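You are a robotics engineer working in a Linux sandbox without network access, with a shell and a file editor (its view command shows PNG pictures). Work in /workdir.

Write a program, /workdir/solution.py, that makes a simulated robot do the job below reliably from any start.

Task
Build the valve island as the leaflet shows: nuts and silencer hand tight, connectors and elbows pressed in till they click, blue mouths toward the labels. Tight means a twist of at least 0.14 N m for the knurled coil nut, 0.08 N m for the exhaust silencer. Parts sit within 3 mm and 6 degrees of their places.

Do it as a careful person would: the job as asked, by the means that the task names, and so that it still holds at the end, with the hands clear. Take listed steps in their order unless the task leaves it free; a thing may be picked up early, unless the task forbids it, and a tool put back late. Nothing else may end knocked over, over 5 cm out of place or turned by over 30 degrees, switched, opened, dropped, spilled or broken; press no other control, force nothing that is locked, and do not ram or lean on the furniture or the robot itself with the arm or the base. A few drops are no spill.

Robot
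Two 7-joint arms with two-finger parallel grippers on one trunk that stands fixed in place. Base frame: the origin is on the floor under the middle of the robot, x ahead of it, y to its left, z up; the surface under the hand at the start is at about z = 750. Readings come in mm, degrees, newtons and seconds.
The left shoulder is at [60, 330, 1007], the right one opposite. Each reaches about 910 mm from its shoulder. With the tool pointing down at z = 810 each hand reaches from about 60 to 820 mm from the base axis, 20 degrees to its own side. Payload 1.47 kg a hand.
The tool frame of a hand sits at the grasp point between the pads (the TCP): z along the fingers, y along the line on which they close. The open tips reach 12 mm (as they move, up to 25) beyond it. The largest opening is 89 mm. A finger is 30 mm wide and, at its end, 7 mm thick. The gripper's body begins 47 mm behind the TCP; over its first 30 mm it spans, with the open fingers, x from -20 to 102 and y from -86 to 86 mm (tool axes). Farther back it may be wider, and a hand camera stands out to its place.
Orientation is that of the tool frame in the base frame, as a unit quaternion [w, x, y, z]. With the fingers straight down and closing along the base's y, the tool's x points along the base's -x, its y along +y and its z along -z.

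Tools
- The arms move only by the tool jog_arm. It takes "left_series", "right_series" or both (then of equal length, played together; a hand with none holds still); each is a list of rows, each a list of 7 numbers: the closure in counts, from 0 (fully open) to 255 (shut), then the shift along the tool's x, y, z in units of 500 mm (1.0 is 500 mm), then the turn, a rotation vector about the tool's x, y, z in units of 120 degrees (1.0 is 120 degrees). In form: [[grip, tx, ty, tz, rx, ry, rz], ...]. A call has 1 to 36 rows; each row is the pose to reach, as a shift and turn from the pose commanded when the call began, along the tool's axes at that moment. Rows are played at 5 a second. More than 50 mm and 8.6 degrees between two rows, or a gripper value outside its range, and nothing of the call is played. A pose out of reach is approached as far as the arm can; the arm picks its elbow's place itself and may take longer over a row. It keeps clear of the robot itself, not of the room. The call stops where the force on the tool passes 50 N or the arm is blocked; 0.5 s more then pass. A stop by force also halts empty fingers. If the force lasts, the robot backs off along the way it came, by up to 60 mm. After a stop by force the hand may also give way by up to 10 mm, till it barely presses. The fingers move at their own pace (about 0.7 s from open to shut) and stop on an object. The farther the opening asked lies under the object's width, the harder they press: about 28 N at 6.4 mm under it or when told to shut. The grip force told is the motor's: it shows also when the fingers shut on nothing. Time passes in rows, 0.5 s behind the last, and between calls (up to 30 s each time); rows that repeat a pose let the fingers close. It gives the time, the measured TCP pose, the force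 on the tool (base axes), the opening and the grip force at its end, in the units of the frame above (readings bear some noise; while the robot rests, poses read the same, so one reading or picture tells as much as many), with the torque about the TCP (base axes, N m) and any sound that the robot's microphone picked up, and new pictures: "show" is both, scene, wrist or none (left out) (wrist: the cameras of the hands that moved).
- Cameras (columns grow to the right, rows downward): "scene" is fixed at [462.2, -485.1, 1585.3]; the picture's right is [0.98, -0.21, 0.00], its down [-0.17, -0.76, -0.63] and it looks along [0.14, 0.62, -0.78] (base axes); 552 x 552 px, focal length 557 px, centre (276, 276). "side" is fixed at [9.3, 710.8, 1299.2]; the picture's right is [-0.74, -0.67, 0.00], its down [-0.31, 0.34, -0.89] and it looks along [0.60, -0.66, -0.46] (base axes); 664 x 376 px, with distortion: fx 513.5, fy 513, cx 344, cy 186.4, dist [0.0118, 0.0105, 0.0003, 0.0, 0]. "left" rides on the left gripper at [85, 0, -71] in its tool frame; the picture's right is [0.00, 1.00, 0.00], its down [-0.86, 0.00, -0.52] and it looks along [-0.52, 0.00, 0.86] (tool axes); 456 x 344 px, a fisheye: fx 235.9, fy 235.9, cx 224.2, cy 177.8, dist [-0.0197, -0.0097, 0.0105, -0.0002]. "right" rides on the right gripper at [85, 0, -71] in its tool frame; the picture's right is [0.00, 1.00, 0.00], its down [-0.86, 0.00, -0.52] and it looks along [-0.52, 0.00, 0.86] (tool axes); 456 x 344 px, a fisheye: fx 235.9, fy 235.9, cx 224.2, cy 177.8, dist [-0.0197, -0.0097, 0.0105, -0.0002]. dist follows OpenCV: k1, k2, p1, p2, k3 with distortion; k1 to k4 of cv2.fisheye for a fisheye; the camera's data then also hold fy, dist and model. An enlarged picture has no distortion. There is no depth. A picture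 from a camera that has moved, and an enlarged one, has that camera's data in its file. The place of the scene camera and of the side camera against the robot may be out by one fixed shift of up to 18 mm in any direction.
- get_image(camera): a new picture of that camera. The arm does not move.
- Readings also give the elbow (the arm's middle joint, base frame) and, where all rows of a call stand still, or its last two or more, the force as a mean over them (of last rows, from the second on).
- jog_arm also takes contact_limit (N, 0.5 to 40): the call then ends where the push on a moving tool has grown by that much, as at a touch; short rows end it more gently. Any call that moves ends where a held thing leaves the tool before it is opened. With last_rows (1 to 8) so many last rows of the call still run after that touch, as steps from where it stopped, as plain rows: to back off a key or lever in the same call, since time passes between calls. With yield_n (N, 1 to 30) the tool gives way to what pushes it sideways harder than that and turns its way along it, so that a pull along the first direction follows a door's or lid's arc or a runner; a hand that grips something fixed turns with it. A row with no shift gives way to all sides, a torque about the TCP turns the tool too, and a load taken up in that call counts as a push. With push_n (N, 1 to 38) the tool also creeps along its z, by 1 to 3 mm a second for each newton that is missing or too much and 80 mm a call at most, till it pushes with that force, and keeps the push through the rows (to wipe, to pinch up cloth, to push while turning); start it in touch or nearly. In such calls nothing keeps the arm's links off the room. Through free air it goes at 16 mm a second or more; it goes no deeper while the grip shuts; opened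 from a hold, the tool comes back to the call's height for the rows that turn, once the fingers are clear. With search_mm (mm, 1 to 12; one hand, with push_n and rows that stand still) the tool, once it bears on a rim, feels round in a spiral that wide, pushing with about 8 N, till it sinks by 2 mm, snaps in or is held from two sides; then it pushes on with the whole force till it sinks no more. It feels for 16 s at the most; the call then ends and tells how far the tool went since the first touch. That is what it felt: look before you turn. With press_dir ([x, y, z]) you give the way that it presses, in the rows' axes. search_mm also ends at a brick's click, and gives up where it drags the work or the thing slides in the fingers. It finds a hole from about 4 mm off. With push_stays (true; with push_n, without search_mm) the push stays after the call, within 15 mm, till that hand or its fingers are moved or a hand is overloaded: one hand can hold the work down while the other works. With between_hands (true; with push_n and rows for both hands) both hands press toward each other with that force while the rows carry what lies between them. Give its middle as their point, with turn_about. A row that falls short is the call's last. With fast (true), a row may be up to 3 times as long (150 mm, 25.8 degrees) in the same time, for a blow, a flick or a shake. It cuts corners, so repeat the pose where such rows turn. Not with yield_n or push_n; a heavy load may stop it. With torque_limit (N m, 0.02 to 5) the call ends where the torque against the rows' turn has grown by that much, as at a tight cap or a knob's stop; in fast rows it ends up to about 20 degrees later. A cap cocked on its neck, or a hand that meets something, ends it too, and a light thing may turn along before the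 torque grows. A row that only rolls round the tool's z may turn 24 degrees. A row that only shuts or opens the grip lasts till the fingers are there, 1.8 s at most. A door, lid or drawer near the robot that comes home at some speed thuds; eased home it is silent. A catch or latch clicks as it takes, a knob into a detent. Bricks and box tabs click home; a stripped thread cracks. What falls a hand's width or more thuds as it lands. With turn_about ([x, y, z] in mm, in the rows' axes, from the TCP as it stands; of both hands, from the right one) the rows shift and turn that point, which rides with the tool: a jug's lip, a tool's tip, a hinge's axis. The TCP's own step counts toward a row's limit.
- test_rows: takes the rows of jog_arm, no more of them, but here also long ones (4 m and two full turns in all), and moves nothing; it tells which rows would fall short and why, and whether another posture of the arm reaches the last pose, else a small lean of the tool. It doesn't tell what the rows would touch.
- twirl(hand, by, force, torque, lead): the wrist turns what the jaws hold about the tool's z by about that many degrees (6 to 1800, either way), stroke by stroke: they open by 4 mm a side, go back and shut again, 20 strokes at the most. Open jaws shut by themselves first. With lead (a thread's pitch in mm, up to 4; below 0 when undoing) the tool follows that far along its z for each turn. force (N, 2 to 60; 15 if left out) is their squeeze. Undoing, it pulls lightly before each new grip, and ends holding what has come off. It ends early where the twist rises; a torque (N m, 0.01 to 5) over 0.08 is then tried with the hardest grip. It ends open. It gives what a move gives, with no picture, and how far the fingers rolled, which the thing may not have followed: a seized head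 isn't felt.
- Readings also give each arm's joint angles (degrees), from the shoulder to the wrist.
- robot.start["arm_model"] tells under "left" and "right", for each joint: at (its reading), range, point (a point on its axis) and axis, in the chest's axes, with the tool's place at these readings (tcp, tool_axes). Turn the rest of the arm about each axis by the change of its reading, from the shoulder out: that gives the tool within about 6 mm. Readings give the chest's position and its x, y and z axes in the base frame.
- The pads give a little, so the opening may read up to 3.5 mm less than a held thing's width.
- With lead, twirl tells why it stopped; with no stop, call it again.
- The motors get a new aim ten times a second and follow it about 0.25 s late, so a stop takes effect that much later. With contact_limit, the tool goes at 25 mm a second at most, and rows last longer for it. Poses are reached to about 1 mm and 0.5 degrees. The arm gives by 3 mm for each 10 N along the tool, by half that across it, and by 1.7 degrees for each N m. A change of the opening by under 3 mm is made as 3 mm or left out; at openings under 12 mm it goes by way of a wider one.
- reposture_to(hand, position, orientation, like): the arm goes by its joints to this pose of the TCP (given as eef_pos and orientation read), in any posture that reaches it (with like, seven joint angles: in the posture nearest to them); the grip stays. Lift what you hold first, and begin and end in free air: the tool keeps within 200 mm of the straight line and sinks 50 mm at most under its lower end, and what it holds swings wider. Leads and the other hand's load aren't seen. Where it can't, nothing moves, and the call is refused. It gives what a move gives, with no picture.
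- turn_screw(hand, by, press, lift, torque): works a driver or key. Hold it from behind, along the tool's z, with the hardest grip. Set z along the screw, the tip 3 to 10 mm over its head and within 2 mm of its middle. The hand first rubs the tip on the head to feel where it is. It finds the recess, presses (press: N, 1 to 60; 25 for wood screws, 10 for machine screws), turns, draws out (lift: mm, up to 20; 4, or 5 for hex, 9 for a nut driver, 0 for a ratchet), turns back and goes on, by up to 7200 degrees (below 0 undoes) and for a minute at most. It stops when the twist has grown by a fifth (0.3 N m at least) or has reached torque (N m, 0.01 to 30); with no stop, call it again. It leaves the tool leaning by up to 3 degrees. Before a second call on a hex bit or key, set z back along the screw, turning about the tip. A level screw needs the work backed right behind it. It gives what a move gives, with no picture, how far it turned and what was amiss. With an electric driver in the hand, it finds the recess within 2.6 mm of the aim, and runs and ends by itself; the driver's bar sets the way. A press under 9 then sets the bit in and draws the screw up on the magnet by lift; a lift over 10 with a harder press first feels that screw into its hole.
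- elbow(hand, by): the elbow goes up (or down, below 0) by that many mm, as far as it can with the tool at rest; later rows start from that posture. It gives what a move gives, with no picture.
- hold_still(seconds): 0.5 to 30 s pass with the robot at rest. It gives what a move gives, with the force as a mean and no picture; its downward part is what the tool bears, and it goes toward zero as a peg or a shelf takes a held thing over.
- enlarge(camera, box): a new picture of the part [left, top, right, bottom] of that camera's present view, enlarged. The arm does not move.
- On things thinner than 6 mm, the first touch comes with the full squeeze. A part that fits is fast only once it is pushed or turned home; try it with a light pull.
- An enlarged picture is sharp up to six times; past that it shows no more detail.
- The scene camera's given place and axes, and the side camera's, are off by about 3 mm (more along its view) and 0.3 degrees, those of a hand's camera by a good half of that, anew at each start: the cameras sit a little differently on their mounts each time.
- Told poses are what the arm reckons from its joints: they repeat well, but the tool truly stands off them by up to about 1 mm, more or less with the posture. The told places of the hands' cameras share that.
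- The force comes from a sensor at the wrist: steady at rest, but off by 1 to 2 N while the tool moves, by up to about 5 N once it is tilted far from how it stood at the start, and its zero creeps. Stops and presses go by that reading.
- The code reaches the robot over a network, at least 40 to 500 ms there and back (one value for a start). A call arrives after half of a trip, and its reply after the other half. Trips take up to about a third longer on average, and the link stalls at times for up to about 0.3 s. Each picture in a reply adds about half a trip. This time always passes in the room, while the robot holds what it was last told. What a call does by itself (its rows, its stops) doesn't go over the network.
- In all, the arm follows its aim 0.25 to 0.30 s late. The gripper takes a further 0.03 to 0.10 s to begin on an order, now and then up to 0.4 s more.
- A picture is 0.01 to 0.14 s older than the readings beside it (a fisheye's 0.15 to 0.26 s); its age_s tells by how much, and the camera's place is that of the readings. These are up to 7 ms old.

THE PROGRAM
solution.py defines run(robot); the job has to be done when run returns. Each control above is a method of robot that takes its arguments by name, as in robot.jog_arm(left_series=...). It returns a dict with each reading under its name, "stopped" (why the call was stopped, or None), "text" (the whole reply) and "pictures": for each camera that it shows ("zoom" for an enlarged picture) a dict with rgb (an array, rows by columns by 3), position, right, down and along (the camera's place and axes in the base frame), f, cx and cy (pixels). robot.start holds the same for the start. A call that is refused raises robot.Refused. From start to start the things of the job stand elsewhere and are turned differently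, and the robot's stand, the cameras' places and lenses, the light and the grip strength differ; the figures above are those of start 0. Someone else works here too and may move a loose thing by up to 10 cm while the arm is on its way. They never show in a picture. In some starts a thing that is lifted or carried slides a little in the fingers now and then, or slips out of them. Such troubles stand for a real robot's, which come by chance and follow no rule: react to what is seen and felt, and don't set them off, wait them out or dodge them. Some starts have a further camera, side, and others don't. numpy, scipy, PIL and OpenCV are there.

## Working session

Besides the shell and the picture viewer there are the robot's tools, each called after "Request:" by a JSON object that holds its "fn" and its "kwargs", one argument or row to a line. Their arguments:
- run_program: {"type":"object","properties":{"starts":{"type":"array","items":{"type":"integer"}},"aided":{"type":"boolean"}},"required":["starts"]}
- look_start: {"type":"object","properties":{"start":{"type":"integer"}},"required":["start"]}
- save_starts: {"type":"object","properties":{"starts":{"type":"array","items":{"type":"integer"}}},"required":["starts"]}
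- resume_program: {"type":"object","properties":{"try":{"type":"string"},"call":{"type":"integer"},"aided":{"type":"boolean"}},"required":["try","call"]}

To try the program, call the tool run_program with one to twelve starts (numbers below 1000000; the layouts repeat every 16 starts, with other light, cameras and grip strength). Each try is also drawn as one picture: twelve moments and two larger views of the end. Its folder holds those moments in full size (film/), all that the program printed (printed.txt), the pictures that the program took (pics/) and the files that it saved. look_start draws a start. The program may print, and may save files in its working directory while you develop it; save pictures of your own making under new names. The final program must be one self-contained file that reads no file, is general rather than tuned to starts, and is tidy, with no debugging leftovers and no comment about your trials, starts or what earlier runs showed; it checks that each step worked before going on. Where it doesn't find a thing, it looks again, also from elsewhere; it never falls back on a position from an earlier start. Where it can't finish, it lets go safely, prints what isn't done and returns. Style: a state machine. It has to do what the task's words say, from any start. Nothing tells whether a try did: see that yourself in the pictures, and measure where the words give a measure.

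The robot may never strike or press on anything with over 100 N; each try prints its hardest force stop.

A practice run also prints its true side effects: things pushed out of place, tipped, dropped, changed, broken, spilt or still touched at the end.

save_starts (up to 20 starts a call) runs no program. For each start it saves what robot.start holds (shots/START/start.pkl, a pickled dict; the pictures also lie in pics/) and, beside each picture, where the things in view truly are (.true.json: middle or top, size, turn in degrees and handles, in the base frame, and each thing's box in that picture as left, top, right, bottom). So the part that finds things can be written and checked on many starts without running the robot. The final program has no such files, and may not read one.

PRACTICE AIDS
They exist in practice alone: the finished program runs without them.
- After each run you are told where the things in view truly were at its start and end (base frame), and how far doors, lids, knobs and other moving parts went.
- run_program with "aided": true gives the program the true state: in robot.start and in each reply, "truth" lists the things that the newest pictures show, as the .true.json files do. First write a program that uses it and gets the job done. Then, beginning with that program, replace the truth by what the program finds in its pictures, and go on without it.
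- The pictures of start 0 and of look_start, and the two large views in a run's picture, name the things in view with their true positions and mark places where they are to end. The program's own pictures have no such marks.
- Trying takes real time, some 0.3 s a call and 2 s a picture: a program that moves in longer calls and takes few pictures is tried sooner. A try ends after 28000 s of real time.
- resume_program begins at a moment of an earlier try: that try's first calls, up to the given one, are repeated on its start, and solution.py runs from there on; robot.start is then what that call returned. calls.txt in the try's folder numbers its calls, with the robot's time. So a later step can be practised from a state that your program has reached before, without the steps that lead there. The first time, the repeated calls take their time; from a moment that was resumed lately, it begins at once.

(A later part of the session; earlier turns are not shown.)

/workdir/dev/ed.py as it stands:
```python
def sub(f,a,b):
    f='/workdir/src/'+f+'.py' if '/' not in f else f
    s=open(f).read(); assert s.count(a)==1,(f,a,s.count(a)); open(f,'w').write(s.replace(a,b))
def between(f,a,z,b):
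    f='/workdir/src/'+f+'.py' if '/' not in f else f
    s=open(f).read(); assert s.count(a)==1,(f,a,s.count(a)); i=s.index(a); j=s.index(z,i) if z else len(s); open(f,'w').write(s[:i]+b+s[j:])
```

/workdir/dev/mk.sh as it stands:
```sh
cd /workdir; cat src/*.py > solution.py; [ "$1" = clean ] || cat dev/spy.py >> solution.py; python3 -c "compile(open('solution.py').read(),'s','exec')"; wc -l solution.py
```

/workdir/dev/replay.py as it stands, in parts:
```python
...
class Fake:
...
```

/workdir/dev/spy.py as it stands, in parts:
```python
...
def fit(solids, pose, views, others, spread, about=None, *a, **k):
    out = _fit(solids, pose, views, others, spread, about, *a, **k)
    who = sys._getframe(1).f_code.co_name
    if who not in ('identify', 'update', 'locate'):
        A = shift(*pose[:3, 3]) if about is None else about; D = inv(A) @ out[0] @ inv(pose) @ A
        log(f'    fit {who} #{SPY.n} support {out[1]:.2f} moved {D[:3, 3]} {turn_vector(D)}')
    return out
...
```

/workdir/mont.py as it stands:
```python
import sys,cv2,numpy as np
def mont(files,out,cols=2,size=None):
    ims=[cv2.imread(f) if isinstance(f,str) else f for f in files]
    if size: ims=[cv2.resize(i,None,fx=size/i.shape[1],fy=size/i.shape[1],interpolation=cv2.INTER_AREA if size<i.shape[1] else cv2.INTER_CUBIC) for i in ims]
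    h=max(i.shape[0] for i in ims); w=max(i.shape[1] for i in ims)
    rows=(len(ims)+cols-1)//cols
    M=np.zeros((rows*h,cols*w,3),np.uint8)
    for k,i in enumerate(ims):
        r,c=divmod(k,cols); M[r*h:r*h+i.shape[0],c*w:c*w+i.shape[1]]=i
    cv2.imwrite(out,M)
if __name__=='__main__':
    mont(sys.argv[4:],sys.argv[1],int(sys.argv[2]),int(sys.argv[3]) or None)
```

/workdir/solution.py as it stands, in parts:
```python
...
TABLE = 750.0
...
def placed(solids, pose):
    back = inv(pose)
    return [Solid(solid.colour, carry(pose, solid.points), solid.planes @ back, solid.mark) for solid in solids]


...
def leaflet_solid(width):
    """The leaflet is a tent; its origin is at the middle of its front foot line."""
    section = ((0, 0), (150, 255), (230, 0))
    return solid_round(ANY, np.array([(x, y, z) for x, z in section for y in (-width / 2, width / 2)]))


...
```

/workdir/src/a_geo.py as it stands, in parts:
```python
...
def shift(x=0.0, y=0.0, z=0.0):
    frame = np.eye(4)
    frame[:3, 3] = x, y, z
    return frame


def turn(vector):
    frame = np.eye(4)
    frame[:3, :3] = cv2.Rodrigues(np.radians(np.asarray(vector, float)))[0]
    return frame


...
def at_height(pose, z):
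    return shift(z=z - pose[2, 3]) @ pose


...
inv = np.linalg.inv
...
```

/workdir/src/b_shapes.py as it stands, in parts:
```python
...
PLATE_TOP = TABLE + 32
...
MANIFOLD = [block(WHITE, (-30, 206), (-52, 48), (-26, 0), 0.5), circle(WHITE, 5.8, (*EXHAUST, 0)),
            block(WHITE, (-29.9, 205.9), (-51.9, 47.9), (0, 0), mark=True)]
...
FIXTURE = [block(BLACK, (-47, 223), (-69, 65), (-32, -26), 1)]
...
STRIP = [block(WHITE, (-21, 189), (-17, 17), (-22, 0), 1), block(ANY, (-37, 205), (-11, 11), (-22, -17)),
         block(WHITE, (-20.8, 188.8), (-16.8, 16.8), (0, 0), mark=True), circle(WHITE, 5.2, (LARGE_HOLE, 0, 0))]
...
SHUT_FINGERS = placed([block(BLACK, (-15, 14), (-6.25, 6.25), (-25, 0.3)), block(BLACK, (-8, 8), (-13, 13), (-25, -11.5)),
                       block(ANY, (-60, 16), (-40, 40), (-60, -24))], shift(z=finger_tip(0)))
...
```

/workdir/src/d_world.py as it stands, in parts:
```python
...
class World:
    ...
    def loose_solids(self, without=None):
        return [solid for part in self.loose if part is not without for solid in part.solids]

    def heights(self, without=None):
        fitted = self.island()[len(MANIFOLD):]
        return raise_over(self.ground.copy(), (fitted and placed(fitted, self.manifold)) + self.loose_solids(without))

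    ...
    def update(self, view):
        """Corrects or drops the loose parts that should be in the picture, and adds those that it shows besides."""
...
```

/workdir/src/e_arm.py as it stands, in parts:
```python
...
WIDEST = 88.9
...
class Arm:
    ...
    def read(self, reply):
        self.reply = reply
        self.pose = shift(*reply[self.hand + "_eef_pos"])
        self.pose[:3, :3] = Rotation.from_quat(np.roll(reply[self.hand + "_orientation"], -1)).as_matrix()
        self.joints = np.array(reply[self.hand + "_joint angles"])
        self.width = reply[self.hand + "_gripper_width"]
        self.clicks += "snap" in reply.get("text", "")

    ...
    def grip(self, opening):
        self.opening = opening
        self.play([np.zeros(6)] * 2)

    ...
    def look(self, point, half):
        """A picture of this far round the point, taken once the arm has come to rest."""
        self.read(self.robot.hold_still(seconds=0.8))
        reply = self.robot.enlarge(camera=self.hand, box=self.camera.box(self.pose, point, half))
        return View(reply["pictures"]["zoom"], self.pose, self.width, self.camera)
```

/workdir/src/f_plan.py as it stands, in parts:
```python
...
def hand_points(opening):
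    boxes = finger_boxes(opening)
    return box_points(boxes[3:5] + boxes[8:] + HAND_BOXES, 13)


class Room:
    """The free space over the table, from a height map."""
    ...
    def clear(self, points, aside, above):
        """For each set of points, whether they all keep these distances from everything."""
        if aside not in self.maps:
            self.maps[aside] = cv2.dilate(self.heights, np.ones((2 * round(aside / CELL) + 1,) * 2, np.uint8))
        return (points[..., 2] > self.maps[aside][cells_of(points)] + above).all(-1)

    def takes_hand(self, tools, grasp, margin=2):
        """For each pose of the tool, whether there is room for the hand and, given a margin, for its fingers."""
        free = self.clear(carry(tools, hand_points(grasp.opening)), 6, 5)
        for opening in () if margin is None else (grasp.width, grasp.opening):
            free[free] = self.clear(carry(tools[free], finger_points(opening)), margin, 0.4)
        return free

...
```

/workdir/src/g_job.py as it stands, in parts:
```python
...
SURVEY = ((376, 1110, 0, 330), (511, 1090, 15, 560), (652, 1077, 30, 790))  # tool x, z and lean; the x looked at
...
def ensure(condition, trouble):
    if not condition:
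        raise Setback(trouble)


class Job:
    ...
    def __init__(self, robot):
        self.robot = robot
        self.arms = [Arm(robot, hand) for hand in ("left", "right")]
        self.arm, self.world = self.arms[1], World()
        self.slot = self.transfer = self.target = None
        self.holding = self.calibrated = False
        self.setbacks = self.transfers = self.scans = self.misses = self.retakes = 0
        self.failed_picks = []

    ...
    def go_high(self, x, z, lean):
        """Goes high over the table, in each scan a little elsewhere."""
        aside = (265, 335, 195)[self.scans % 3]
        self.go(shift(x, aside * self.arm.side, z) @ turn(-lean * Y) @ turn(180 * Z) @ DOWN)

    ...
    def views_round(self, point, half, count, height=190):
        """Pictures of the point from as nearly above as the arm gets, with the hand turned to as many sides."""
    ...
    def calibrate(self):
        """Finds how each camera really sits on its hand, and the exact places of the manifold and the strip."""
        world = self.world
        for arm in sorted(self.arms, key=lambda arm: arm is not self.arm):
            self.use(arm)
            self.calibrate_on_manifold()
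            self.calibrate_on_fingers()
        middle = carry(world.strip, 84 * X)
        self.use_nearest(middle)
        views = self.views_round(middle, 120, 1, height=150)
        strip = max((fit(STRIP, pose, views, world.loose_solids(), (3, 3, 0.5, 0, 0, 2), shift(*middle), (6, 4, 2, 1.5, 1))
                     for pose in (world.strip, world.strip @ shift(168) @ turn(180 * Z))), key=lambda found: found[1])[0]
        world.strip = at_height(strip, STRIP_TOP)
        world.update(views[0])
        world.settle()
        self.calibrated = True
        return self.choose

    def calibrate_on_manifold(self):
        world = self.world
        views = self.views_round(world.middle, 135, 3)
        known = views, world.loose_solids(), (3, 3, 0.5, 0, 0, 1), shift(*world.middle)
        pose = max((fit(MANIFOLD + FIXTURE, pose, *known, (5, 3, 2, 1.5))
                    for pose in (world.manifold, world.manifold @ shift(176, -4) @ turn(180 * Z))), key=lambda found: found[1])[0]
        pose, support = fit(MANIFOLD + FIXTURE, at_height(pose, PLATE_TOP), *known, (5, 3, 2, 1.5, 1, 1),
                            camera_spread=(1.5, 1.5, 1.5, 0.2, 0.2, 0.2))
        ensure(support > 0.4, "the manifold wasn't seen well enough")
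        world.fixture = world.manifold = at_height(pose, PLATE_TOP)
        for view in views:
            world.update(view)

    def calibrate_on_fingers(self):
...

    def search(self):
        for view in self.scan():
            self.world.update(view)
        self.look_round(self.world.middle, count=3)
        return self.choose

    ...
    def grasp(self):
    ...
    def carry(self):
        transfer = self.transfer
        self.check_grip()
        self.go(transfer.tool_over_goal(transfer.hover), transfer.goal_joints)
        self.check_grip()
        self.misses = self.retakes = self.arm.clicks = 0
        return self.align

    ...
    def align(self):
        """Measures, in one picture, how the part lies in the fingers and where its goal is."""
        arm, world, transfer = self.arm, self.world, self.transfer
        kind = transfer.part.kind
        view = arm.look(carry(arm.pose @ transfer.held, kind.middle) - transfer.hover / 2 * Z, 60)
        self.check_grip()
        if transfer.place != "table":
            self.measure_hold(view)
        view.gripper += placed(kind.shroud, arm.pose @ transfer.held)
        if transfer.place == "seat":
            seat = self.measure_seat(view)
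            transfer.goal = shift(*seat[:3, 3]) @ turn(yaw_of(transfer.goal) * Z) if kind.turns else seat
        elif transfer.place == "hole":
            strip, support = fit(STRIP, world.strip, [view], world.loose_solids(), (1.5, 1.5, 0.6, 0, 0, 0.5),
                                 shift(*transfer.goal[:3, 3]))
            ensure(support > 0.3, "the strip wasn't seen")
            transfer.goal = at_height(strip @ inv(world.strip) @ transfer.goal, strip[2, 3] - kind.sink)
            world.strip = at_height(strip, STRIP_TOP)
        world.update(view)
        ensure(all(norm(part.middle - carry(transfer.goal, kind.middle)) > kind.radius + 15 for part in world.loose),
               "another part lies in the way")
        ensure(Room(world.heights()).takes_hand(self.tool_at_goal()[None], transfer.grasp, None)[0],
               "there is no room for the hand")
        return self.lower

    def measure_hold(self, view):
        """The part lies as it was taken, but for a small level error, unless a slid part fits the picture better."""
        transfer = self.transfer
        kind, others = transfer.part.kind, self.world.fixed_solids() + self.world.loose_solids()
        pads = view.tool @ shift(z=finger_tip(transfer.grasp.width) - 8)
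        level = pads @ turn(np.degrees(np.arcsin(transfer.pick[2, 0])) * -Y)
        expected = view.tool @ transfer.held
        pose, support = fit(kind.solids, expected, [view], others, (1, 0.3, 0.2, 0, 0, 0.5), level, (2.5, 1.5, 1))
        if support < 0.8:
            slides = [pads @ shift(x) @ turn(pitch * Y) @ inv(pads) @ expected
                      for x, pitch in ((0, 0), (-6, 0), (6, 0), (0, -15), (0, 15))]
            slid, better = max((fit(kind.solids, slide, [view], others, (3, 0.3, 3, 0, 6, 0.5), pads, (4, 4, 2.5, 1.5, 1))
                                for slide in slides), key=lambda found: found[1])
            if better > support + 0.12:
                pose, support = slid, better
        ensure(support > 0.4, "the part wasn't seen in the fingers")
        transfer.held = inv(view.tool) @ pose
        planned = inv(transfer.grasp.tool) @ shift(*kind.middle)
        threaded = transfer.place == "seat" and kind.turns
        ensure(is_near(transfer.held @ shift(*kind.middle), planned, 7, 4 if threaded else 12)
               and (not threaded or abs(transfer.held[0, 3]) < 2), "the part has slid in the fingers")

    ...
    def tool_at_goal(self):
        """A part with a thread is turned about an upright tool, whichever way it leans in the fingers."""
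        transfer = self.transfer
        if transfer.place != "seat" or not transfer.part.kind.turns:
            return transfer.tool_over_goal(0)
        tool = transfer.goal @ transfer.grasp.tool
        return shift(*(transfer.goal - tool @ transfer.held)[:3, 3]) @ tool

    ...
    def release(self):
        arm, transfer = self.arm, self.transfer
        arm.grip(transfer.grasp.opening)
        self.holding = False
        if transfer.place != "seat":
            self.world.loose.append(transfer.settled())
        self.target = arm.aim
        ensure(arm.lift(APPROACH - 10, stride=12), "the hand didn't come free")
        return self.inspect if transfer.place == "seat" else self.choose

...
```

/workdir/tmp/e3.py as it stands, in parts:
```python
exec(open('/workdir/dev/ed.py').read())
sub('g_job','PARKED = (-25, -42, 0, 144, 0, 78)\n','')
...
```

```bash
cd /workdir; cat src/c_vision.py src/d_world.py
```

```text
# ------------------------------------------------------------------------------------------ vision

# For each colour: log red/green, log blue/green and log brightness against the table, then their spreads.
PALETTE = np.array([[0.0, 0.0, 0.0, 0.08, 0.07, 0.35],
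                    [0.35, 0.1, -1.0, 0.18, 0.13, 0.3],
                    [0.47, 0.1, 0.5, 0.1, 0.1, 0.4],
                    [1.6, 0.1, -0.2, 0.4, 0.2, 0.4],
                    [-0.3, 0.7, -0.2, 0.3, 0.25, 0.4],
                    [0.65, -0.9, 0.0, 0.15, 0.3, 0.5],
                    [0.95, -0.5, 0.0, 0.2, 0.25, 0.4]], np.float32)


class View:
    """An undistorted picture of a hand's camera, with the likelihood of each colour in it."""

    def __init__(self, picture, tool, opening, camera):
        self.told = frame_of(picture["right"], picture["down"], picture["along"], picture["position"])
        self.tool, self.camera = tool, camera
        self.focal, self.centre = picture["f"], np.array([picture["cx"], picture["cy"]]) - 0.5
        self.size = np.array(picture["rgb"].shape[1::-1])
        self.rgb = cv2.GaussianBlur(picture["rgb"].astype(np.float32), (0, 0), 0.8)
        self.gripper = placed([block(ANY, *box) for box in finger_boxes(opening) + HAND_BOXES[:1]], tool)
        self.colours = self.classify()

    def features(self):
        red, green, blue = np.moveaxis(np.log(self.rgb + 8), 2, 0)
        features = np.dstack([red - green, blue - green, np.log(self.rgb.mean(2) + 8)])
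        table = (abs(features[..., :2] - self.camera.table[:2]) < 0.16).all(2) & (features[..., 2] > 4)
        if table.mean() > 0.15:
            self.camera.table = np.median(features[table], axis=0)
        return features - self.camera.table

    def classify(self):
        features = self.features()
        likelihood = np.dstack([(1 + (((features - row[:3]) / row[3:]) ** 2).sum(2) / 6) ** -4.5 / row[3:].prod()
                                for row in PALETTE])
        return likelihood / likelihood.sum(2, keepdims=True)

    def frame(self, correction=None):
        correction = self.camera.correction if correction is None else correction
        return self.tool @ correction @ inv(self.tool) @ self.told

    @property
    def eye(self):
        return self.frame()[:3, 3]

    def project(self, points, correction=None):
        local = carry(inv(self.frame(correction)), points)
        return local[..., :2] / np.maximum(local[..., 2:], 1) * self.focal + self.centre

    def rays(self, pixels):
        return np.c_[(pixels - self.centre) / self.focal, np.ones(len(pixels))] @ self.frame()[:3, :3].T

    def inside(self, pixels, margin=0):
        return ((pixels >= margin) & (pixels <= self.size - 1 - margin)).all(-1)


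def sample(image, pixels):
    """The image's values at a table of pixels."""
    pixels = pixels.astype(np.float32)
    return np.dstack([cv2.remap(np.ascontiguousarray(image[..., k:k + 4]), pixels[..., 0], pixels[..., 1],
                                cv2.INTER_LINEAR, borderMode=cv2.BORDER_REPLICATE)
                      for k in range(0, image.shape[2], 4)])


def gains(seen, expected):
    """For each colour, how much better than the expected one it explains what is seen."""
    seen = np.concatenate([seen, np.zeros_like(seen[..., :1])], -1)
    explained = np.take_along_axis(seen, expected[..., None], -1)
    gain = seen + 0.25 * (1 - seen[..., [GREEN]]) * (expected == GREEN)[..., None] - explained - 0.1
    gain[expected == ANY] = gain[..., ANY] = gain[..., GREEN] = 0
    return gain.astype(np.float32)


def grid(centre, half, step):
    steps = np.arange(-int(half / step), int(half / step) + 1) * step
    return np.stack(np.meshgrid(steps, steps, [0], indexing="ij"), -1)[:, :, 0] + centre


def best_match(solids, poses, eye, gain, points, half):
    """Slides each pose's look over a level grid of gains; gives the best pose, its gain and its area."""
    step, centre = points[1, 0, 0] - points[0, 0, 0], points[len(points) // 2, points.shape[1] // 2]
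    window = grid(centre, half, step)
    back = inv(np.array(poses))
    eyes = carry(back, [eye])
    directions = carry(back, window.reshape(-1, 3)) - eyes
    looks = cast(solids, np.broadcast_to(eyes, directions.shape).reshape(-1, 3), directions.reshape(-1, 3))[0]
    colours = sorted({solid.colour for solid in solids} - {ANY})
    best = None
    for pose, look in zip(poses, looks.reshape(len(poses), *window.shape[:2])):
        score = sum(cv2.matchTemplate(np.ascontiguousarray(gain[..., colour]), (look == colour).astype(np.float32),
                                      cv2.TM_CCORR) for colour in colours) * step ** 2
        if best is None or score.max() > best[1]:
            move = (np.array(np.unravel_index(score.argmax(), score.shape)) - np.array(score.shape) // 2) * step
            best = shift(*move) @ pose, score.max(), np.isin(look, colours).sum() * step ** 2
    return best


def outline(view, solids, others, spacing=4):
    """Points on the solids' visible outlines, their outward normals in the picture, and the colours on both sides."""
    pieces = []
    for solid in solids:
        pixels = view.project(solid.points)
        hull = cv2.convexHull(pixels.astype(np.float32), returnPoints=False)[:, 0]
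        hull = np.r_[hull, hull[0]]
        sides = np.diff(pixels[hull], axis=0)
        ends = np.r_[0, np.cumsum(norm(sides))]
        stops = np.arange(spacing / 2, min(ends[-1], 8000), spacing)
        sides = sides[np.searchsorted(ends, stops) - 1]
        pieces.append((np.stack([np.interp(stops, ends, values) for values in solid.points[hull].T], 1),
                       sides[:, ::-1] * (1, -1) / norm(sides)[:, None],
                       np.full(len(stops), solid.colour), np.full(len(stops), solid.mark)))
    points, normals, inner, mark = map(np.concatenate, zip(*pieces))
    pixels, scene = view.project(points), solids + others + view.gripper
    within, (outer, far), beyond = (cast(scene, view.eye, view.rays(pixels + normals * step)) for step in (-2, 1.5, 5))
    keep = ((far > norm(points - view.eye) - 2) & (within[0] == inner) & ((outer == inner) == mark) & (beyond[0] == outer)
            & (inner != ANY) & (outer != ANY) & view.inside(pixels, 5))
    return points[keep], normals[keep], inner[keep], outer[keep]


def find_edges(view, pixels, normals, inner, outer, reach):
    """How far along each normal the picture has the edge, and how clear it is (0 to 1)."""
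    offsets = np.arange(-reach - 3, reach + 3.1, 0.5)
    lines = pixels[:, None] + normals[:, None] * offsets[:, None]
    along = normals[:, None, ::-1] * (1, -1)
    profile = sum(sample(view.rgb, lines + along * aside) for aside in (-1.5, 0, 1.5)) / 3
    slope = norm(profile[:, 2:] - profile[:, :-2])[:, 5:-5]
    rows, offsets = np.arange(len(pixels)), offsets[6:-6]
    colours = sample(view.colours, lines)
    inside, outside = colours[rows, :, inner], colours[rows, :, outer]
    change = np.maximum(inside[:, :-12] - inside[:, 12:], outside[:, 12:] - outside[:, :-12])
    agrees = np.where((inner == outer)[:, None], np.maximum(inside[:, :-12], inside[:, 12:]), change).clip(0.15, 1)
    peak = np.pad((slope[:, 1:-1] >= slope[:, :-2]) & (slope[:, 1:-1] >= slope[:, 2:]), ((0, 0), (1, 1)))
    clarity = peak * agrees * slope ** 2 / (slope ** 2 + 16)
    best = (clarity * slope ** 0.25 * np.exp(-0.5 * (offsets / reach) ** 2))[:, 1:-1].argmax(1) + 1
    before, at, after = slope[rows, best - 1], slope[rows, best], slope[rows, best + 1]
    fine = np.clip(0.5 * (before - after) / np.minimum(before - 2 * at + after, -1e-6), -1, 1)
    return offsets[best] + 0.5 * fine, clarity[rows, best]


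def nudge(values):
    return shift(*values[:3]) @ turn(values[3:])


def fit(solids, pose, views, others, spread, about=None, reaches=(4, 2.5, 1.5, 1), camera_spread=(0,) * 6):
    """Moves the pose until the solids' outlines lie on the pictures' edges.

    The spreads tell how far it may be off along and around the axes of the frame `about`; with a camera
    spread the camera's correction is fitted too. Gives the pose and the share of outline that found its edge.
    """
    about = shift(*pose[:3, 3]) if about is None else about
    spread = np.r_[spread, camera_spread]
    free = np.flatnonzero(spread)
    values, correction = np.zeros(12), views[0].camera.correction

    def moved(values):
        return about @ nudge(values[:6]) @ inv(about) @ pose

    def misses(values, marks):
        corrected = correction @ nudge(values[6:]) if any(camera_spread) else None
        return np.concatenate([((view.project(carry(moved(values), points), corrected) - edges) * normals).sum(1) * scale
                               for view, points, edges, normals, scale in marks])

    for reach in reaches:
        marks, clarity = [], []
        for view in views:
            points, normals, inner, outer = outline(view, placed(solids, moved(values)), others)
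            if len(points) > 5:
                pixels = view.project(points)
                scale = carry(inv(view.frame()), points)[:, 2] / view.focal
                offsets, clear = find_edges(view, pixels, normals, inner, outer, max(3, round(reach / scale.mean())))
                marks.append((view, carry(inv(moved(values)), points), pixels + normals * offsets[:, None], normals, scale))
                clarity.append(clear)
        if not marks:
            return moved(values), 0.0
        clarity = np.concatenate(clarity)
        tolerance = max(0.25, reach / 4)
        miss = misses(values, marks)
        slopes = np.stack([(misses(values + 0.01 * np.eye(12)[k], marks) - miss) / 0.01 for k in free], 1)
        change = np.zeros(len(free))
        for _ in range(8):
            weight = clarity / (tolerance ** 2 + (miss + slopes @ change) ** 2) * min(1, 60 * len(marks) / len(miss))
            stiffness = 1 / (spread[free] ** 2 + 0.25 * (values[free] + change) ** 2)
            change = -np.linalg.solve((slopes.T * weight) @ slopes + np.diag(stiffness),
                                      (slopes.T * weight) @ miss + stiffness * values[free])
        values[free] += change
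        if any(camera_spread):
            views[0].camera.correction = correction @ nudge(values[6:])
    pixel = np.concatenate([mark[4] for mark in marks])
    return moved(values), float(np.mean(clarity * (abs(miss + slopes @ change) < np.maximum(0.6, 1.2 * pixel))))


# ------------------------------------------------------------------------------------------ the work place

CELL = 2.0
CORNER = np.array([100.0, -700.0])
CELLS = np.stack(np.meshgrid(np.arange(100, 1100, CELL), np.arange(-700, 700, CELL), [TABLE], indexing="ij"), -1)[:, :, 0]
LEVEL = (2.0, 2.0, 0, 0, 0, 6.0)


def cells_of(points):
    cells = np.rint((points[..., :2] - CORNER) / CELL).astype(int)
    return np.clip(cells[..., 0], 0, CELLS.shape[0] - 1), np.clip(cells[..., 1], 0, CELLS.shape[1] - 1)


def round_brush(radius):
    return cv2.getStructuringElement(cv2.MORPH_ELLIPSE, (2 * round(radius) + 1,) * 2)


def raise_over(heights, solids):
    """Raises a height map to the tops of the solids."""
    for solid in solids:
        (left, near), (right, far) = np.transpose(cells_of(np.array([solid.points.min(0), solid.points.max(0)])))
        patch = heights[left:right + 1, near:far + 1]
        above = CELLS[left:right + 1, near:far + 1].reshape(-1, 3) + 1000 * Z
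        drop = cast([solid], above, np.tile(-Z, (len(above), 1)))[1]
        np.maximum(patch, (TABLE + 1000 - drop).reshape(patch.shape), out=patch, casting="unsafe")
    return heights


def yaws(period, step):
    return [turn(angle * Z) for angle in np.arange(0, max(period, 1), step)]


@dataclass(eq=False)
class Slot:
    """A part's place on the manifold."""
    kind: Kind
    seat: np.ndarray
    filled: bool = False


class World:
    """What is known of the table: the fixed things, the loose parts and the fitted ones."""

    def __init__(self):
        self.manifold = self.fixture = self.strip = self.table = self.clutter = None
        self.leaflet, self.loose = [], []
        self.slots = [Slot(kind, shift(*seat)) for kind in KINDS for seat in kind.seats]
        self.ground = np.full(CELLS.shape[:2], TABLE + 200, np.float32)

    @property
    def middle(self):
        return carry(self.manifold, 88 * X)

    def island(self, without=None):
        """The manifold with what is fitted to it, in its own frame."""
        return MANIFOLD + [solid for slot in self.slots if slot.filled and slot is not without
                           for solid in placed(slot.kind.solids, slot.seat)]

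    def fixed_solids(self, without=None):
        return placed(self.island(without), self.manifold) + self.surroundings()

    def surroundings(self):
        return placed(FIXTURE, self.fixture) + placed(STRIP, self.strip) + self.leaflet

    def loose_solids(self, without=None):
        return [solid for part in self.loose if part is not without for solid in part.solids]

    def heights(self, without=None):
        fitted = self.island()[len(MANIFOLD):]
        return raise_over(self.ground.copy(), (fitted and placed(fitted, self.manifold)) + self.loose_solids(without))

    def map_out(self, views):
        """Finds the manifold, the strip, the leaflet and the table's edges; tells whether they were all there."""
        total, weights = np.zeros((*CELLS.shape[:2], ANY), np.float32), np.zeros(CELLS.shape[:2], np.float32)
        for view in views:
            pixels = view.project(CELLS)
            weight = np.clip(np.minimum(pixels, view.size - pixels).min(2), 0, None) ** 3
            total += sample(view.colours, pixels) * weight[..., None]
            weights += weight
        seen = total / (weights[..., None] + 1e-9)
        bulky = cv2.morphologyEx(np.uint8(seen[..., GREEN] < 0.5), cv2.MORPH_OPEN, round_brush(30 / CELL))
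        self.fixture = self.manifold = self.locate(MANIFOLD + FIXTURE, PLATE_TOP, 360, seen, weights == 0, views)
        if self.manifold is None:
            return False
        level = np.full(CELLS.shape[:2], TABLE, np.float32)
        covered = cv2.dilate(np.uint8(raise_over(level.copy(), placed(FIXTURE, self.fixture)) > TABLE), round_brush(3))
        self.strip = self.locate(STRIP, STRIP_TOP, 180, seen, (bulky | covered) > 0, views)
        if self.strip is None:
            return False
        near_fixture = cv2.dilate(covered, round_brush(50 / CELL)) > 0
        bulky[near_fixture] = 0
        behind_front_edge = np.cumsum(bulky == 0, axis=0) * CELL > 20
        self.table = (bulky == 0) & behind_front_edge & (abs(CELLS[..., 1]) < 640) & (CELLS[..., 0] < 960)
        self.find_leaflet(bulky & (seen[..., WHITE] > 0.5) & (CELLS[..., 0] > self.manifold[0, 3]))
        sloped = cv2.dilate(np.uint8(raise_over(level.copy(), self.leaflet) > TABLE), round_brush(4)) > 0
        level[(bulky > 0) & (weights > 0) & behind_front_edge & ~sloped & (seen[..., WHITE] < 0.5)] = TABLE + 220
        self.clutter = level
        self.settle()
        return True

    def settle(self):
        self.ground = raise_over(self.clutter.copy(), placed(MANIFOLD, self.manifold) + self.surroundings())

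    def is_on_manifold(self, part):
        x, y, z = carry(inv(self.manifold), part.middle)
        return -40 < x < 216 and -62 < y < 58 and z > 0

    @staticmethod
    def locate(solids, top, period, seen, hidden, views):
        """The pose of a fixed thing: roughly from the map of colours, then from its edges in the pictures."""
        gain = gains(seen, np.where(hidden, ANY, GREEN))[::2, ::2]
        points = CELLS[::2, ::2]
        centre = points[len(points) // 2, points.shape[1] // 2]
        corners = np.concatenate([solid.points for solid in solids])
        middle = (corners.min(0) + corners.max(0)) / 2 * (1, 1, 0)
        poses = [shift(*centre[:2], top) @ yaw @ shift(*-middle) for yaw in yaws(period, 5)]
        pose, score, area = best_match(solids, poses, centre + 1e4 * Z, gain, points, norm(corners - middle).max())
        near = [view for view in views if view.inside(view.project(carry(pose, middle)), -60)]
        if score < 0.4 * area or not near:
            return None
        pose, support = fit(solids, pose, near, [], (8, 8, 0, 0, 0, 4), shift(*carry(pose, middle)), (14, 10, 6, 4, 2.5))
        return pose if support > 0.2 else None

    def find_leaflet(self, white):
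        count, labels, stats, _ = cv2.connectedComponentsWithStats(np.uint8(white))
        if count < 2 or stats[1:, cv2.CC_STAT_AREA].max() * CELL ** 2 < 8000:
            return
        sheet = labels == 1 + stats[1:, cv2.CC_STAT_AREA].argmax()
        columns = np.flatnonzero(sheet.any(0))
        front = CELLS[sheet.argmax(0)[columns], columns]
        lines = []
        for yaw in np.arange(-45, 45, 0.5):
            ahead, across = carry(turn(-yaw * Z), front)[:, :2].T
            on_line = abs(ahead - np.percentile(ahead, 25)) < 4
            lines.append((on_line.sum(), yaw, ahead[on_line].mean(), across[on_line].min(), across[on_line].max()))
        _, yaw, ahead, right, left = max(lines)
        self.leaflet = placed([leaflet_solid(left - right + 70)], turn(yaw * Z) @ shift(ahead - 4, (left + right) / 2, TABLE))

    def chart(self, view, centre, half, step, known):
        """A level grid of points with the gains that the picture gives there against the known things."""
        points = grid(centre, half, step)
        rays = points.reshape(-1, 3) - view.eye
        expected, far = cast(known + view.gripper, view.eye, rays)
        in_front = far < norm(rays) * (1 - 10 / (view.eye[2] - centre[2]))
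        pixels = view.project(points)
        expected = np.where(in_front | ~view.inside(pixels).ravel(), ANY, expected).reshape(pixels.shape[:2])
        return points, gains(sample(view.colours, pixels), expected)

    def support(self, view, part, known):
        """How well the picture bears the part out (about 1 at best), its area in sight, and its whole area."""
        step = part.kind.radius / 22
        points, gain = self.chart(view, part.middle, part.kind.radius * 1.3, step, known)
        look = cast(part.solids, view.eye, points.reshape(-1, 3) - view.eye)[0]
        values = gain.reshape(len(look), -1)[np.arange(len(look)), look][np.isin(look, part.kind.colours)]
        in_sight = np.count_nonzero(values)
        return values.sum() / max(in_sight, 1), in_sight * step ** 2, len(values) * step ** 2

    def floors(self, kind, view, pixel):
        """The heights on which a part seen at this pixel may rest, each with the sides that may be up."""
        ray = view.rays(pixel[None])[0]
        for floor in (TABLE, STRIP_TOP, PLATE_TOP):
            spot = view.eye + ray * (floor + 10 - view.eye[2]) / ray[2]
            if floor == TABLE or (abs(self.ground[cells_of(grid(spot, 24, 4))] - floor) < 1).any():
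                yield floor, kind.rests, spot
                if floor == STRIP_TOP and kind.holes:
                    yield floor - kind.depth, [Z], spot

    def may_rest(self, part, floor):
        if part.kind.holes and part.up[2] > 0:
            return any(norm((carry(self.strip, x * X) - part.pose[:3, 3])[:2]) < 5 for x in part.kind.holes)
        under = self.ground[cells_of(grid(part.middle, 4, 2))]
        return abs(under - floor).min() < 7 and self.table[cells_of(part.middle)]

    def identify(self, view, pixel, kinds, known, reach=16):
        """The part that best explains what is seen round the pixel, or None."""
        guesses = []
        for kind in kinds:
            half, step = kind.radius * 1.25, max(1.2, kind.radius / 15)
            for floor, rests, spot in self.floors(kind, view, pixel):
                points, gain = self.chart(view, spot, half + reach, step, known)
                for up in rests:
                    poses = [shift(*spot[:2], floor) @ yaw @ kind.resting(up)
                             for yaw in yaws(kind.period if abs(up[2]) else 360, 15)]
                    pose, score, area = best_match(kind.solids, poses, view.eye, gain, points, half)
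                    if score > 0.35 * area and self.may_rest(Part(kind, pose), floor):
                        guesses.append((score, up is rests[0] or abs(up @ rests[0]) > 0.5 > abs(up[2]), Part(kind, pose)))
        best, most = None, 0
        for score, usual, part in guesses:
            if score > 0.7 * max(guess[0] for guess in guesses):
                part.pose, edges = fit(part.kind.solids, part.pose, [view], known, LEVEL, shift(*part.middle))
                support, area = self.support(view, part, known)[:2]
                merit = support * area * (0.5 + edges) * (1.25 if usual else 1)
                if support > 0.4 and merit > most:
                    best, most = part, merit
        return best

    def update(self, view):
        """Corrects or drops the loose parts that should be in the picture, and adds those that it shows besides."""
        fixed = self.fixed_solids()
        for part in [part for part in self.loose if view.inside(view.project(part.middle))]:
            support, in_sight, area = self.support(view, part, fixed + self.loose_solids(part))
            if in_sight > 0.6 * area and support < 0.3:
                self.loose.remove(part)
            elif in_sight > 0.8 * area:
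                part.pose = fit(part.kind.solids, part.pose, [view], fixed + self.loose_solids(part), LEVEL,
                                shift(*part.middle))[0]
        pixels = np.stack(np.meshgrid(*(np.arange(1.0, size, 3) for size in view.size)), -1)
        rays = view.rays(pixels.reshape(-1, 2))
        seen = sample(view.colours, pixels)
        spots = view.eye + rays * ((TABLE + 10 - view.eye[2]) / np.minimum(rays[:, 2:], -0.05))
        spots = spots.reshape(*pixels.shape[:2], 3)
        area = abs(np.cross(*np.gradient(spots, axis=(0, 1)))[..., 2])
        known = fixed + self.loose_solids()
        expected = cast(known + view.gripper, view.eye, rays)[0].reshape(area.shape)
        odd = np.uint8((gains(seen, expected).max(2) > 0.5) & self.table[cells_of(spots)] & (area < 60))
        brush = round_brush(max(1, 2.2 / np.sqrt(np.median(area))))
        for _ in range(24):
            odd = cv2.morphologyEx(odd, cv2.MORPH_OPEN, brush)
            if not odd.any():
                break
            peak = np.unravel_index(cv2.distanceTransform(odd, cv2.DIST_L2, 3).argmax(), odd.shape)
            labels = cv2.connectedComponents(odd)[1]
            blob = (labels == labels[peak]) & (norm(spots - spots[peak]) < 35)
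            amount = (seen * area[..., None])[blob].sum(0)
            kinds = [kind for kind in KINDS if amount[kind.solids[0].colour] > max(60, 0.25 * amount.sum())]
            whole = view.inside(pixels[blob], 4).all()
            part = self.identify(view, pixels[blob].mean(0), kinds, known) if whole else None
            if part:
                self.loose = [other for other in self.loose if norm(other.middle - part.middle) > 14] + [part]
                known = fixed + self.loose_solids()
                blob = (cast(part.solids, view.eye, rays)[0] != GREEN).reshape(odd.shape)
                blob[peak] = True
            odd[blob] = 0
```

```bash
cd /workdir; cat > tmp/e1.py <<'EOF'
exec(open('/workdir/dev/ed.py').read())
sub('g_job','''            self.calibrate_on_manifold()
            self.calibrate_on_fingers()
''','''            self.calibrate_camera()
''')
between('g_job','    def calibrate_on_manifold(self):','    def search(self):','''    def calibrate_camera(self):
        """The manifold, seen from three sides, and the shut fingers correct the camera in turn."""
        arm, world = self.arm, self.world
        views = self.views_round(world.middle, 135, 3)
        self.go_high(*SURVEY[-1][:3])
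        arm.grip(0)
        close = arm.look(carry(arm.pose, 15 * Z), 30)
        close.gripper = []
        arm.grip(WIDEST)
        known = views, world.loose_solids(), (3, 3, 0.5, 0, 0, 1), shift(*world.middle)
        ways_round = world.manifold, world.manifold @ shift(176, -4) @ turn(180 * Z)
        pose = best_fit(fit(MANIFOLD + FIXTURE, pose, *known, (5, 3, 2, 1.5)) for pose in ways_round)[0]
        for spread in ((1.5, 1.5, 1.5, 0.2, 0.2, 0.2), (0, 0, 0, 0.4, 0.4, 0.2)):
            pose, support = fit(MANIFOLD + FIXTURE, at_height(pose, PLATE_TOP), *known, (5, 3, 2, 1.5, 1, 1), spread)
            ensure(support > 0.4, "the manifold wasn't seen well enough")
            seen, support = fit(SHUT_FINGERS, close.tool, [close], [], (0.8, 0.8, 0, 0, 0, 0), close.tool, (3, 2, 1, 1))
            ensure(support > 0.4, "the fingers weren't seen well enough")
            arm.camera.correction = inv(seen) @ close.tool @ arm.camera.correction
        world.fixture = world.manifold = at_height(pose, PLATE_TOP)
        for view in views:
            world.update(view)

''')
sub('g_job','''        strip = max((fit(STRIP, pose, views, world.loose_solids(), (3, 3, 0.5, 0, 0, 2), shift(*middle), (6, 4, 2, 1.5, 1))
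                     for pose in (world.strip, world.strip @ shift(168) @ turn(180 * Z))), key=lambda found: found[1])[0]
''','''        known = views, world.loose_solids(), (3, 3, 0.5, 0, 0, 2), shift(*middle), (6, 4, 2, 1.5, 1)
        strip = best_fit(fit(STRIP, pose, *known) for pose in (world.strip, world.strip @ shift(168) @ turn(180 * Z)))[0]
''')
sub('g_job','''            slid, better = max((fit(kind.solids, slide, [view], others, (3, 0.3, 3, 0, 6, 0.5), pads, (4, 4, 2.5, 1.5, 1))
                                for slide in slides), key=lambda found: found[1])
''','''            known = [view], others, (3, 0.3, 3, 0, 6, 0.5), pads, (4, 4, 2.5, 1.5, 1)
            slid, better = best_fit(fit(kind.solids, slide, *known) for slide in slides)
''')
open('/workdir/src/c_vision.py','a').write('''

def best_fit(fits):
    return max(fits, key=lambda found: found[1])
''')
sub('g_job','''        ensure(Room(world.heights()).takes_hand(self.tool_at_goal()[None], transfer.grasp, None)[0],
               "there is no room for the hand")
''','''        ensure(Room(world.heights()).clear(carry(self.tool_at_goal(), hand_points(transfer.grasp.opening)), 2, 2),
               "there is no room for the hand")
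''')
sub('g_job','self.misses = self.retakes = 0','self.misses = 0')
sub('g_job','self.misses = self.retakes = self.arm.clicks = 0','self.misses = self.arm.clicks = 0')
sub('g_job','''        self.target = arm.aim
''','')
EOF
python3 tmp/e1.py; cat dev/spy.py; sh dev/mk.sh; awk 'length>124{print FILENAME": "FNR": "length}' src/*.py
```

```text
# ---- practice only
import pickle, time, sys, traceback
np.set_printoptions(precision=1, suppress=True, linewidth=200)
import collections
REAL = collections.Counter()
LOG = open('log.txt', 'w', buffering=1)
def log(*a): print(*a, file=LOG)
class Spy:
    def __init__(s, robot):
        s._r = robot; s.start = robot.start; s.Refused = robot.Refused; s.n = 0; s.truth = {}; s.time = 0
        s.rec = open('replies.pkl', 'wb') if type(robot).__name__ != 'Fake' else None
        s.keep(robot.start)
    def keep(s, r):
        if s.rec:
            if isinstance(r, dict): r = dict(r, pictures={k: dict(p, rgb=cv2.imencode('.png', p['rgb'])[1]) for k, p in r.get('pictures', {}).items()})
            pickle.dump(r, s.rec); s.rec.flush()
    def __getattr__(s, name):
        def call(**k):
            s.n += 1; t0 = time.time()
            try: r = getattr(s._r, name)(**k)
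            except s.Refused as e:
                s.keep(str(e)); log(f'    #{s.n} {name} REFUSED {str(e)[:150]}'); raise
            REAL[name + '+search' * ('search_mm' in k)] += time.time() - t0
            s.keep(r); s.time = r.get('time', s.time)
            if isinstance(r.get('truth'), list): s.last_truth = r['truth']
            if name not in ('enlarge', 'hold_still'):
                h = k.get('hand') or ('left' if 'left_series' in k else 'right')
                extra = [l for l in r['text'].split('\n') if 'heard' in l or 'reach' in l]
                log(f"    #{s.n} {name[:3]} {h[0]} t{r['time']:.0f} r{time.time()-t0:.0f} {np.array(r[h+'_eef_pos'])} F{r[h+'_force']} M{r[h+'_wrist_torque'][2]} w{r[h+'_gripper_width']}/{r[h+'_gripper_force']} J{np.round(r[h+'_joint angles']).astype(int).tolist()}",
                    {a: b for a, b in k.items() if ('limit' in a or a in ('fast', 'search_mm')) and b} or '', (r['stopped'] or '').replace('the force on the tool changed by as much as was asked; the commanded pose','CONTACT')[:70], *extra)
            return r
        return call
_fit = fit
def fit(solids, pose, views, others, spread, about=None, *a, **k):
    out = _fit(solids, pose, views, others, spread, about, *a, **k)
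    who = sys._getframe(1).f_code.co_name
    if who not in ('identify', 'update', 'locate'):
        A = shift(*pose[:3, 3]) if about is None else about; D = inv(A) @ out[0] @ inv(pose) @ A
        log(f'    fit {who} #{SPY.n} support {out[1]:.2f} moved {D[:3, 3]} {turn_vector(D)}')
    return out
def truth_of(kind, point):
    T = [t for t in getattr(SPY, 'last_truth', []) if kind.name in t['name'].split()[-1]]
    if not T: return ''
    t = min(T, key=lambda t: norm(np.array(t['centre']) - point))
    return f"TRUTH {t['centre']} yaw {t['yaw']} tilt {t['tilt']} z {t['foot_top_z']} vs {point}"
def _wrap(name):
    old = getattr(Job, name)
    def state(self):
        t = self.transfer
        log(f'{name} t{SPY.time:.0f} cpu{time.process_time():.0f}', f'{t.arm.hand} {t.part.kind.name} {t.part.middle} up{t.part.up} -> {t.place} {t.goal[:3,3]} pen{t.grasp.penalty:.0f}' if name in ('reach', 'grasp') else '',
            truth_of(t.part.kind, t.part.middle) if name == 'grasp' else '')
        try: nxt = old(self)
        except Setback as e: log('SETBACK', name, e); raise
        if name == 'align': log('   ', truth_of(t.part.kind, carry(self.arm.pose @ t.held, t.part.kind.middle)), 'goal', t.goal[:3, 3], round(yaw_of(t.goal), 1))
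        if name in ('lower', 'press', 'feel'): log(f'    height {self.height():.1f} off {(self.arm.pose - self.target)[:2, 3]}')
        if name == 'inspect': log('   ', truth_of(t.part.kind, carry(t.goal, t.part.kind.middle)))
        if name in ('calibrate', 'search', 'survey'): log('   ', self.world.manifold[:3, 3], self.world.strip[:3, 3], [(p.kind.name, p.middle.round().astype(int).tolist()) for p in self.world.loose])
        return nxt
    state.__name__ = name
    setattr(Job, name, state)
for _n in 'survey calibrate search choose reach grasp carry align lower feel retake back_off press screw tighten release inspect push_home put_down recover review withdraw'.split():
    if hasattr(Job, _n): _wrap(_n)
def run(robot):
    global SPY, JOB
    SPY = Spy(robot); JOB = Job(SPY)
    try: JOB.run()
    except Exception: log(traceback.format_exc()); raise
    log(f'END t{SPY.time:.0f} cpu{time.process_time():.0f} calls {SPY.n} real { {k: round(v) for k, v in REAL.items()} }')
1741 solution.py
src/d_world.py: 139: 126
```

```bash
cd /workdir; cat dev/replay.py | head -50; cat dev/sum.py; cat dev/brief.sh
```

```text
"""replay(run) re-runs that run's own solution on its recorded replies; FITS collects the calls of fit."""
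import sys,os,pickle,glob,copy
sys.path.insert(0,'/workdir')
import numpy as np, cv2
from mont import mont
class Done(BaseException): pass
class Fake:
    replay=True
    class Refused(Exception): pass
    def __init__(s,d,upto): s.f=open(d+'/replies.pkl','rb'); s.n=-1; s.upto=upto; s.start=s.next()
    def next(s):
        s.n+=1
        if s.n>s.upto: raise Done
        try: r=pickle.load(s.f)
        except EOFError: raise Done
        if isinstance(r,str): raise s.Refused(r)
        r['pictures']={k:dict(p,rgb=cv2.imdecode(p['rgb'],1)) for k,p in r['pictures'].items()}
        return r
    def __getattr__(s,n): return lambda **k: s.next()
def replay(run,upto=10**6,G=None,want=lambda who,n:True):
    d=glob.glob(f'/workdir/runs/{run}*')[0]; G=G if G is not None else {}; os.chdir('/workdir/tmp')
    exec(compile(open(d+'/solution.py').read(),d+'/solution.py','exec'),G)
    FITS=[]; inner=G['_fit']
    def hook(solids,pose,views,others,spread,about=None,*a,**k):
        out=inner(solids,pose,views,others,spread,about,*a,**k); who=sys._getframe(2).f_code.co_name
        if who not in('identify','update','locate') and want(who,G['SPY'].n):
            vs=[copy.copy(v) for v in views]
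            for v in vs: v.gripper=list(v.gripper); v.camera=copy.deepcopy(v.camera)
            FITS.append(dict(who=who,n=G['SPY'].n,solids=solids,pose=pose,views=vs,others=others,spread=spread,about=about,out=out,truth=getattr(G['SPY'],'last_truth',None)))
        return out
    G['_fit']=hook
    try: G['run'](Fake(d,upto))
    except Done: pass
    os.chdir('/workdir'); return FITS
def overlay(G,v,solids,others,scale=2,crop=True,reach=4):
    im=cv2.resize(np.uint8(np.clip((v.rgb/255)**0.7*255,0,255))[...,::-1],None,fx=scale,fy=scale,interpolation=cv2.INTER_CUBIC)
    p,n,i,o=G['outline'](v,solids,others,3); px=v.project(p); off,cl=G['find_edges'](v,px,n,i,o,reach)
    for q,f,c in zip((px+.5)*scale-.5,off,cl):
        cv2.circle(im,tuple((q*16).round().astype(int)),14,(0,255,0) if abs(f)<1.2 and c>.4 else (0,0,255) if c>.4 else (255,0,255),-1,cv2.LINE_AA,4)
    if crop and len(px):
        c=(px.min(0)+px.max(0))/2*scale; r=(px.max(0)-px.min(0)).max()/2*scale+20
        im=cv2.getRectSubPix(im,(int(2*r),int(2*r)),tuple(map(float,c)))
    return im
"""sum.py run : a short account of each try of that run"""
import re,sys,glob,collections
for d in sorted(sum((glob.glob(f'/workdir/runs/{r}*') for r in sys.argv[1:]),[])):
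    try: L=open(d+'/log.txt').read().split('\n')
    except OSError: print(d,'no log'); continue
    print(d.split('/')[-1],[l for l in L if l.startswith('END')],open(d+'/printed.txt').read().strip().split('\n')[-1][:150])
    out={}; st=None; key=None; ev=[]; n=0; sup=collections.defaultdict(list); cnt=collections.Counter()
    for l in L:
        m=re.match(r'    #(\d+)',l)
        if m: n=int(m[1])
        if l and l[0]!=' ': st=l.split()[0]; cnt[st]+=1
        if l.startswith('grasp'): w=l.split(); key=(w[4],re.search(r'-> (\w+)',l)[1]); hand=w[3][0]
        if l.startswith('put_down'): key=(key[0],'table')
        if l.startswith('    height') and st!='press':
            h=l.split()[1]; off=','.join(re.search(r'\[(.*)\]',l)[1].split())
            if st=='lower': out.setdefault(key,[]).append(hand+h)
            else: out[key][-1]+=f'>{h}({off})'
        if l.startswith('SETBACK') or 'REFUSED' in l or l.startswith(('put_down','search','back_off','retake','Trace')): ev.append(f'#{n} '+l.strip()[:70].split(' cpu')[0]+f' [{key and key[0]}]')
        m=re.match(r'    fit (\S+) #\d+ support (\S+)',l)
        if m and m[1]!='<genexpr>': sup[m[1]].append(float(m[2]))
    print('   ',' | '.join(f"{k[0][:4]} {k[1]} {' '.join(v) if k[1]!='table' else len(v)}" for k,v in out.items()))
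    print('    min support',{k[:14]:min(v) for k,v in sup.items()},'reach',cnt['reach'],'grasp',cnt['grasp'])
    for e in ev[:14]: print('   ',e)
# brief.sh log : one line per interesting event
grep -E "^(grasp|back_off|SETBACK|search|recover|put_down|push_home|END)|height|measure_hold|sits_well|WOULD|TRUTH|heard|REFUSED|out of reach" $1 | sed -E 's/ +/ /g; s/\[ /[/g; s/TRUTH/T/; s/ cpu[0-9]+//; s/fit measure_hold/hold/; s/fit sits_well/sits/; s/support //; s/ J\[[^]]*\]//'
```

```bash
cd /workdir; python3 - <<'EOF'
exec(open('/workdir/dev/ed.py').read())
sub('d_world','''        self.leaflet = placed([leaflet_solid(left - right + 70)], turn(yaw * Z) @ shift(ahead - 4, (left + right) / 2, TABLE))
''','''        pose = turn(yaw * Z) @ shift(ahead - 4, (left + right) / 2, TABLE)
        self.leaflet = placed([leaflet_solid(left - right + 70)], pose)
''')
EOF
sh dev/mk.sh; cat > tmp/t10.py <<'EOF'
import sys,os,glob
sys.path.insert(0,'/workdir/dev'); sys.path.insert(0,'/workdir')
from replay import *
d=glob.glob('/workdir/runs/'+sys.argv[1]+'*')[0]; os.chdir('/workdir/tmp'); G={}
exec(compile(open('/workdir/solution.py').read(),'/workdir/solution.py','exec'),G)
try: G['run'](Fake(d,int(sys.argv[2])))
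except Done: pass
EOF
time python3 tmp/t10.py 036_start2 95; grep -v '^    #' tmp/log.txt | cut -c1-200 | head -30
```

```text
1742 solution.py
survey t0 cpu1  
    [509.9 -66.1 782. ] [ 631.6 -212.2  772. ] [('connector', [256, -147, 761]), ('nut', [469, -143, 756]), ('nut', [363, 50, 756]), ('elbow', [387, -215, 757]), ('connector', [676, 1, 761]), ('connec
calibrate t46 cpu24  
    fit <genexpr> #47 support 0.55 moved [-0.7  1.6 -0.3] [ 0.  0. -1.]
    fit <genexpr> #47 support 0.71 moved [-0.7  1.7 -0.1] [ 0.  0. -1.]
    fit calibrate_camera #47 support 0.86 moved [ 0.  -0.4 -0. ] [0.  0.  0.1]
    fit calibrate_camera #47 support 0.87 moved [0.1 0.1 0. ] [ 0.  0. -0.]
    fit calibrate_camera #47 support 0.86 moved [ 0. -0. -0.] [ 0.  0. -0.]
    fit calibrate_camera #47 support 0.86 moved [0. 0. 0.] [ 0.  0. -0.]
    fit <genexpr> #62 support 0.56 moved [ 1.   0.4 -4.2] [0.  0.  0.1]
    fit <genexpr> #62 support 0.46 moved [ 1.   0.2 -3.7] [0.  0.  0.1]
    fit calibrate_camera #62 support 0.86 moved [-0.4 -0.8 -0.2] [0. 0. 0.]
    fit calibrate_camera #62 support 0.92 moved [-1.   0.6  0. ] [0. 0. 0.]
    fit calibrate_camera #62 support 0.85 moved [-0.  -0.  -0.4] [ 0.   0.  -0.2]
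    fit calibrate_camera #62 support 0.92 moved [-0.1  0.1  0. ] [0. 0. 0.]
    fit <genexpr> #65 support 0.86 moved [-0.9  1.2  1.1] [ 0.   0.  -0.4]
    fit <genexpr> #65 support 0.95 moved [-1.   1.1  0.7] [ 0.   0.  -0.4]
    [512.7 110.8 782. ] [630.7 -43.1 772. ] [('connector', [256, -147, 761]), ('nut', [471, -141, 756]), ('nut', [364, 52, 756]), ('elbow', [387, -215, 757]), ('connector', [678, 1, 761]), ('connector
choose t122 cpu35  
reach t122 cpu35 left coil [444.5 257.2 765. ] up[0. 0. 1.] -> seat [512.7 110.8 782. ] pen0 
grasp t132 cpu36 left coil [445.6 258.5 765. ] up[0. 0. 1.] -> seat [512.7 110.8 782. ] pen0 TRUTH [445.0, 259.0, 765.0] yaw -174.0 tilt 0 z [750.0, 780.0] vs [445.6 258.5 765. ]
carry t141 cpu36  
align t146 cpu36  
    fit measure_hold #78 support 0.83 moved [-0.4  0.1  0.2] [-0.   0.   0.3]
    fit measure_seat #78 support 0.77 moved [-0.8  0.5  0. ] [ 0.  0. -0.]
    TRUTH [527.0, 111.0, 855.0] yaw -90.0 tilt 0 z [840.0, 870.0] vs [526.8 110.4 855. ] goal [511.9 111.3 782. ] -90.2
lower t147 cpu39  
    height -0.6 off [0.1 0.1]
release t159 cpu39  
inspect t162 cpu39  
real	0m25.979s
user	0m40.062s
sys	0m0.411s
```

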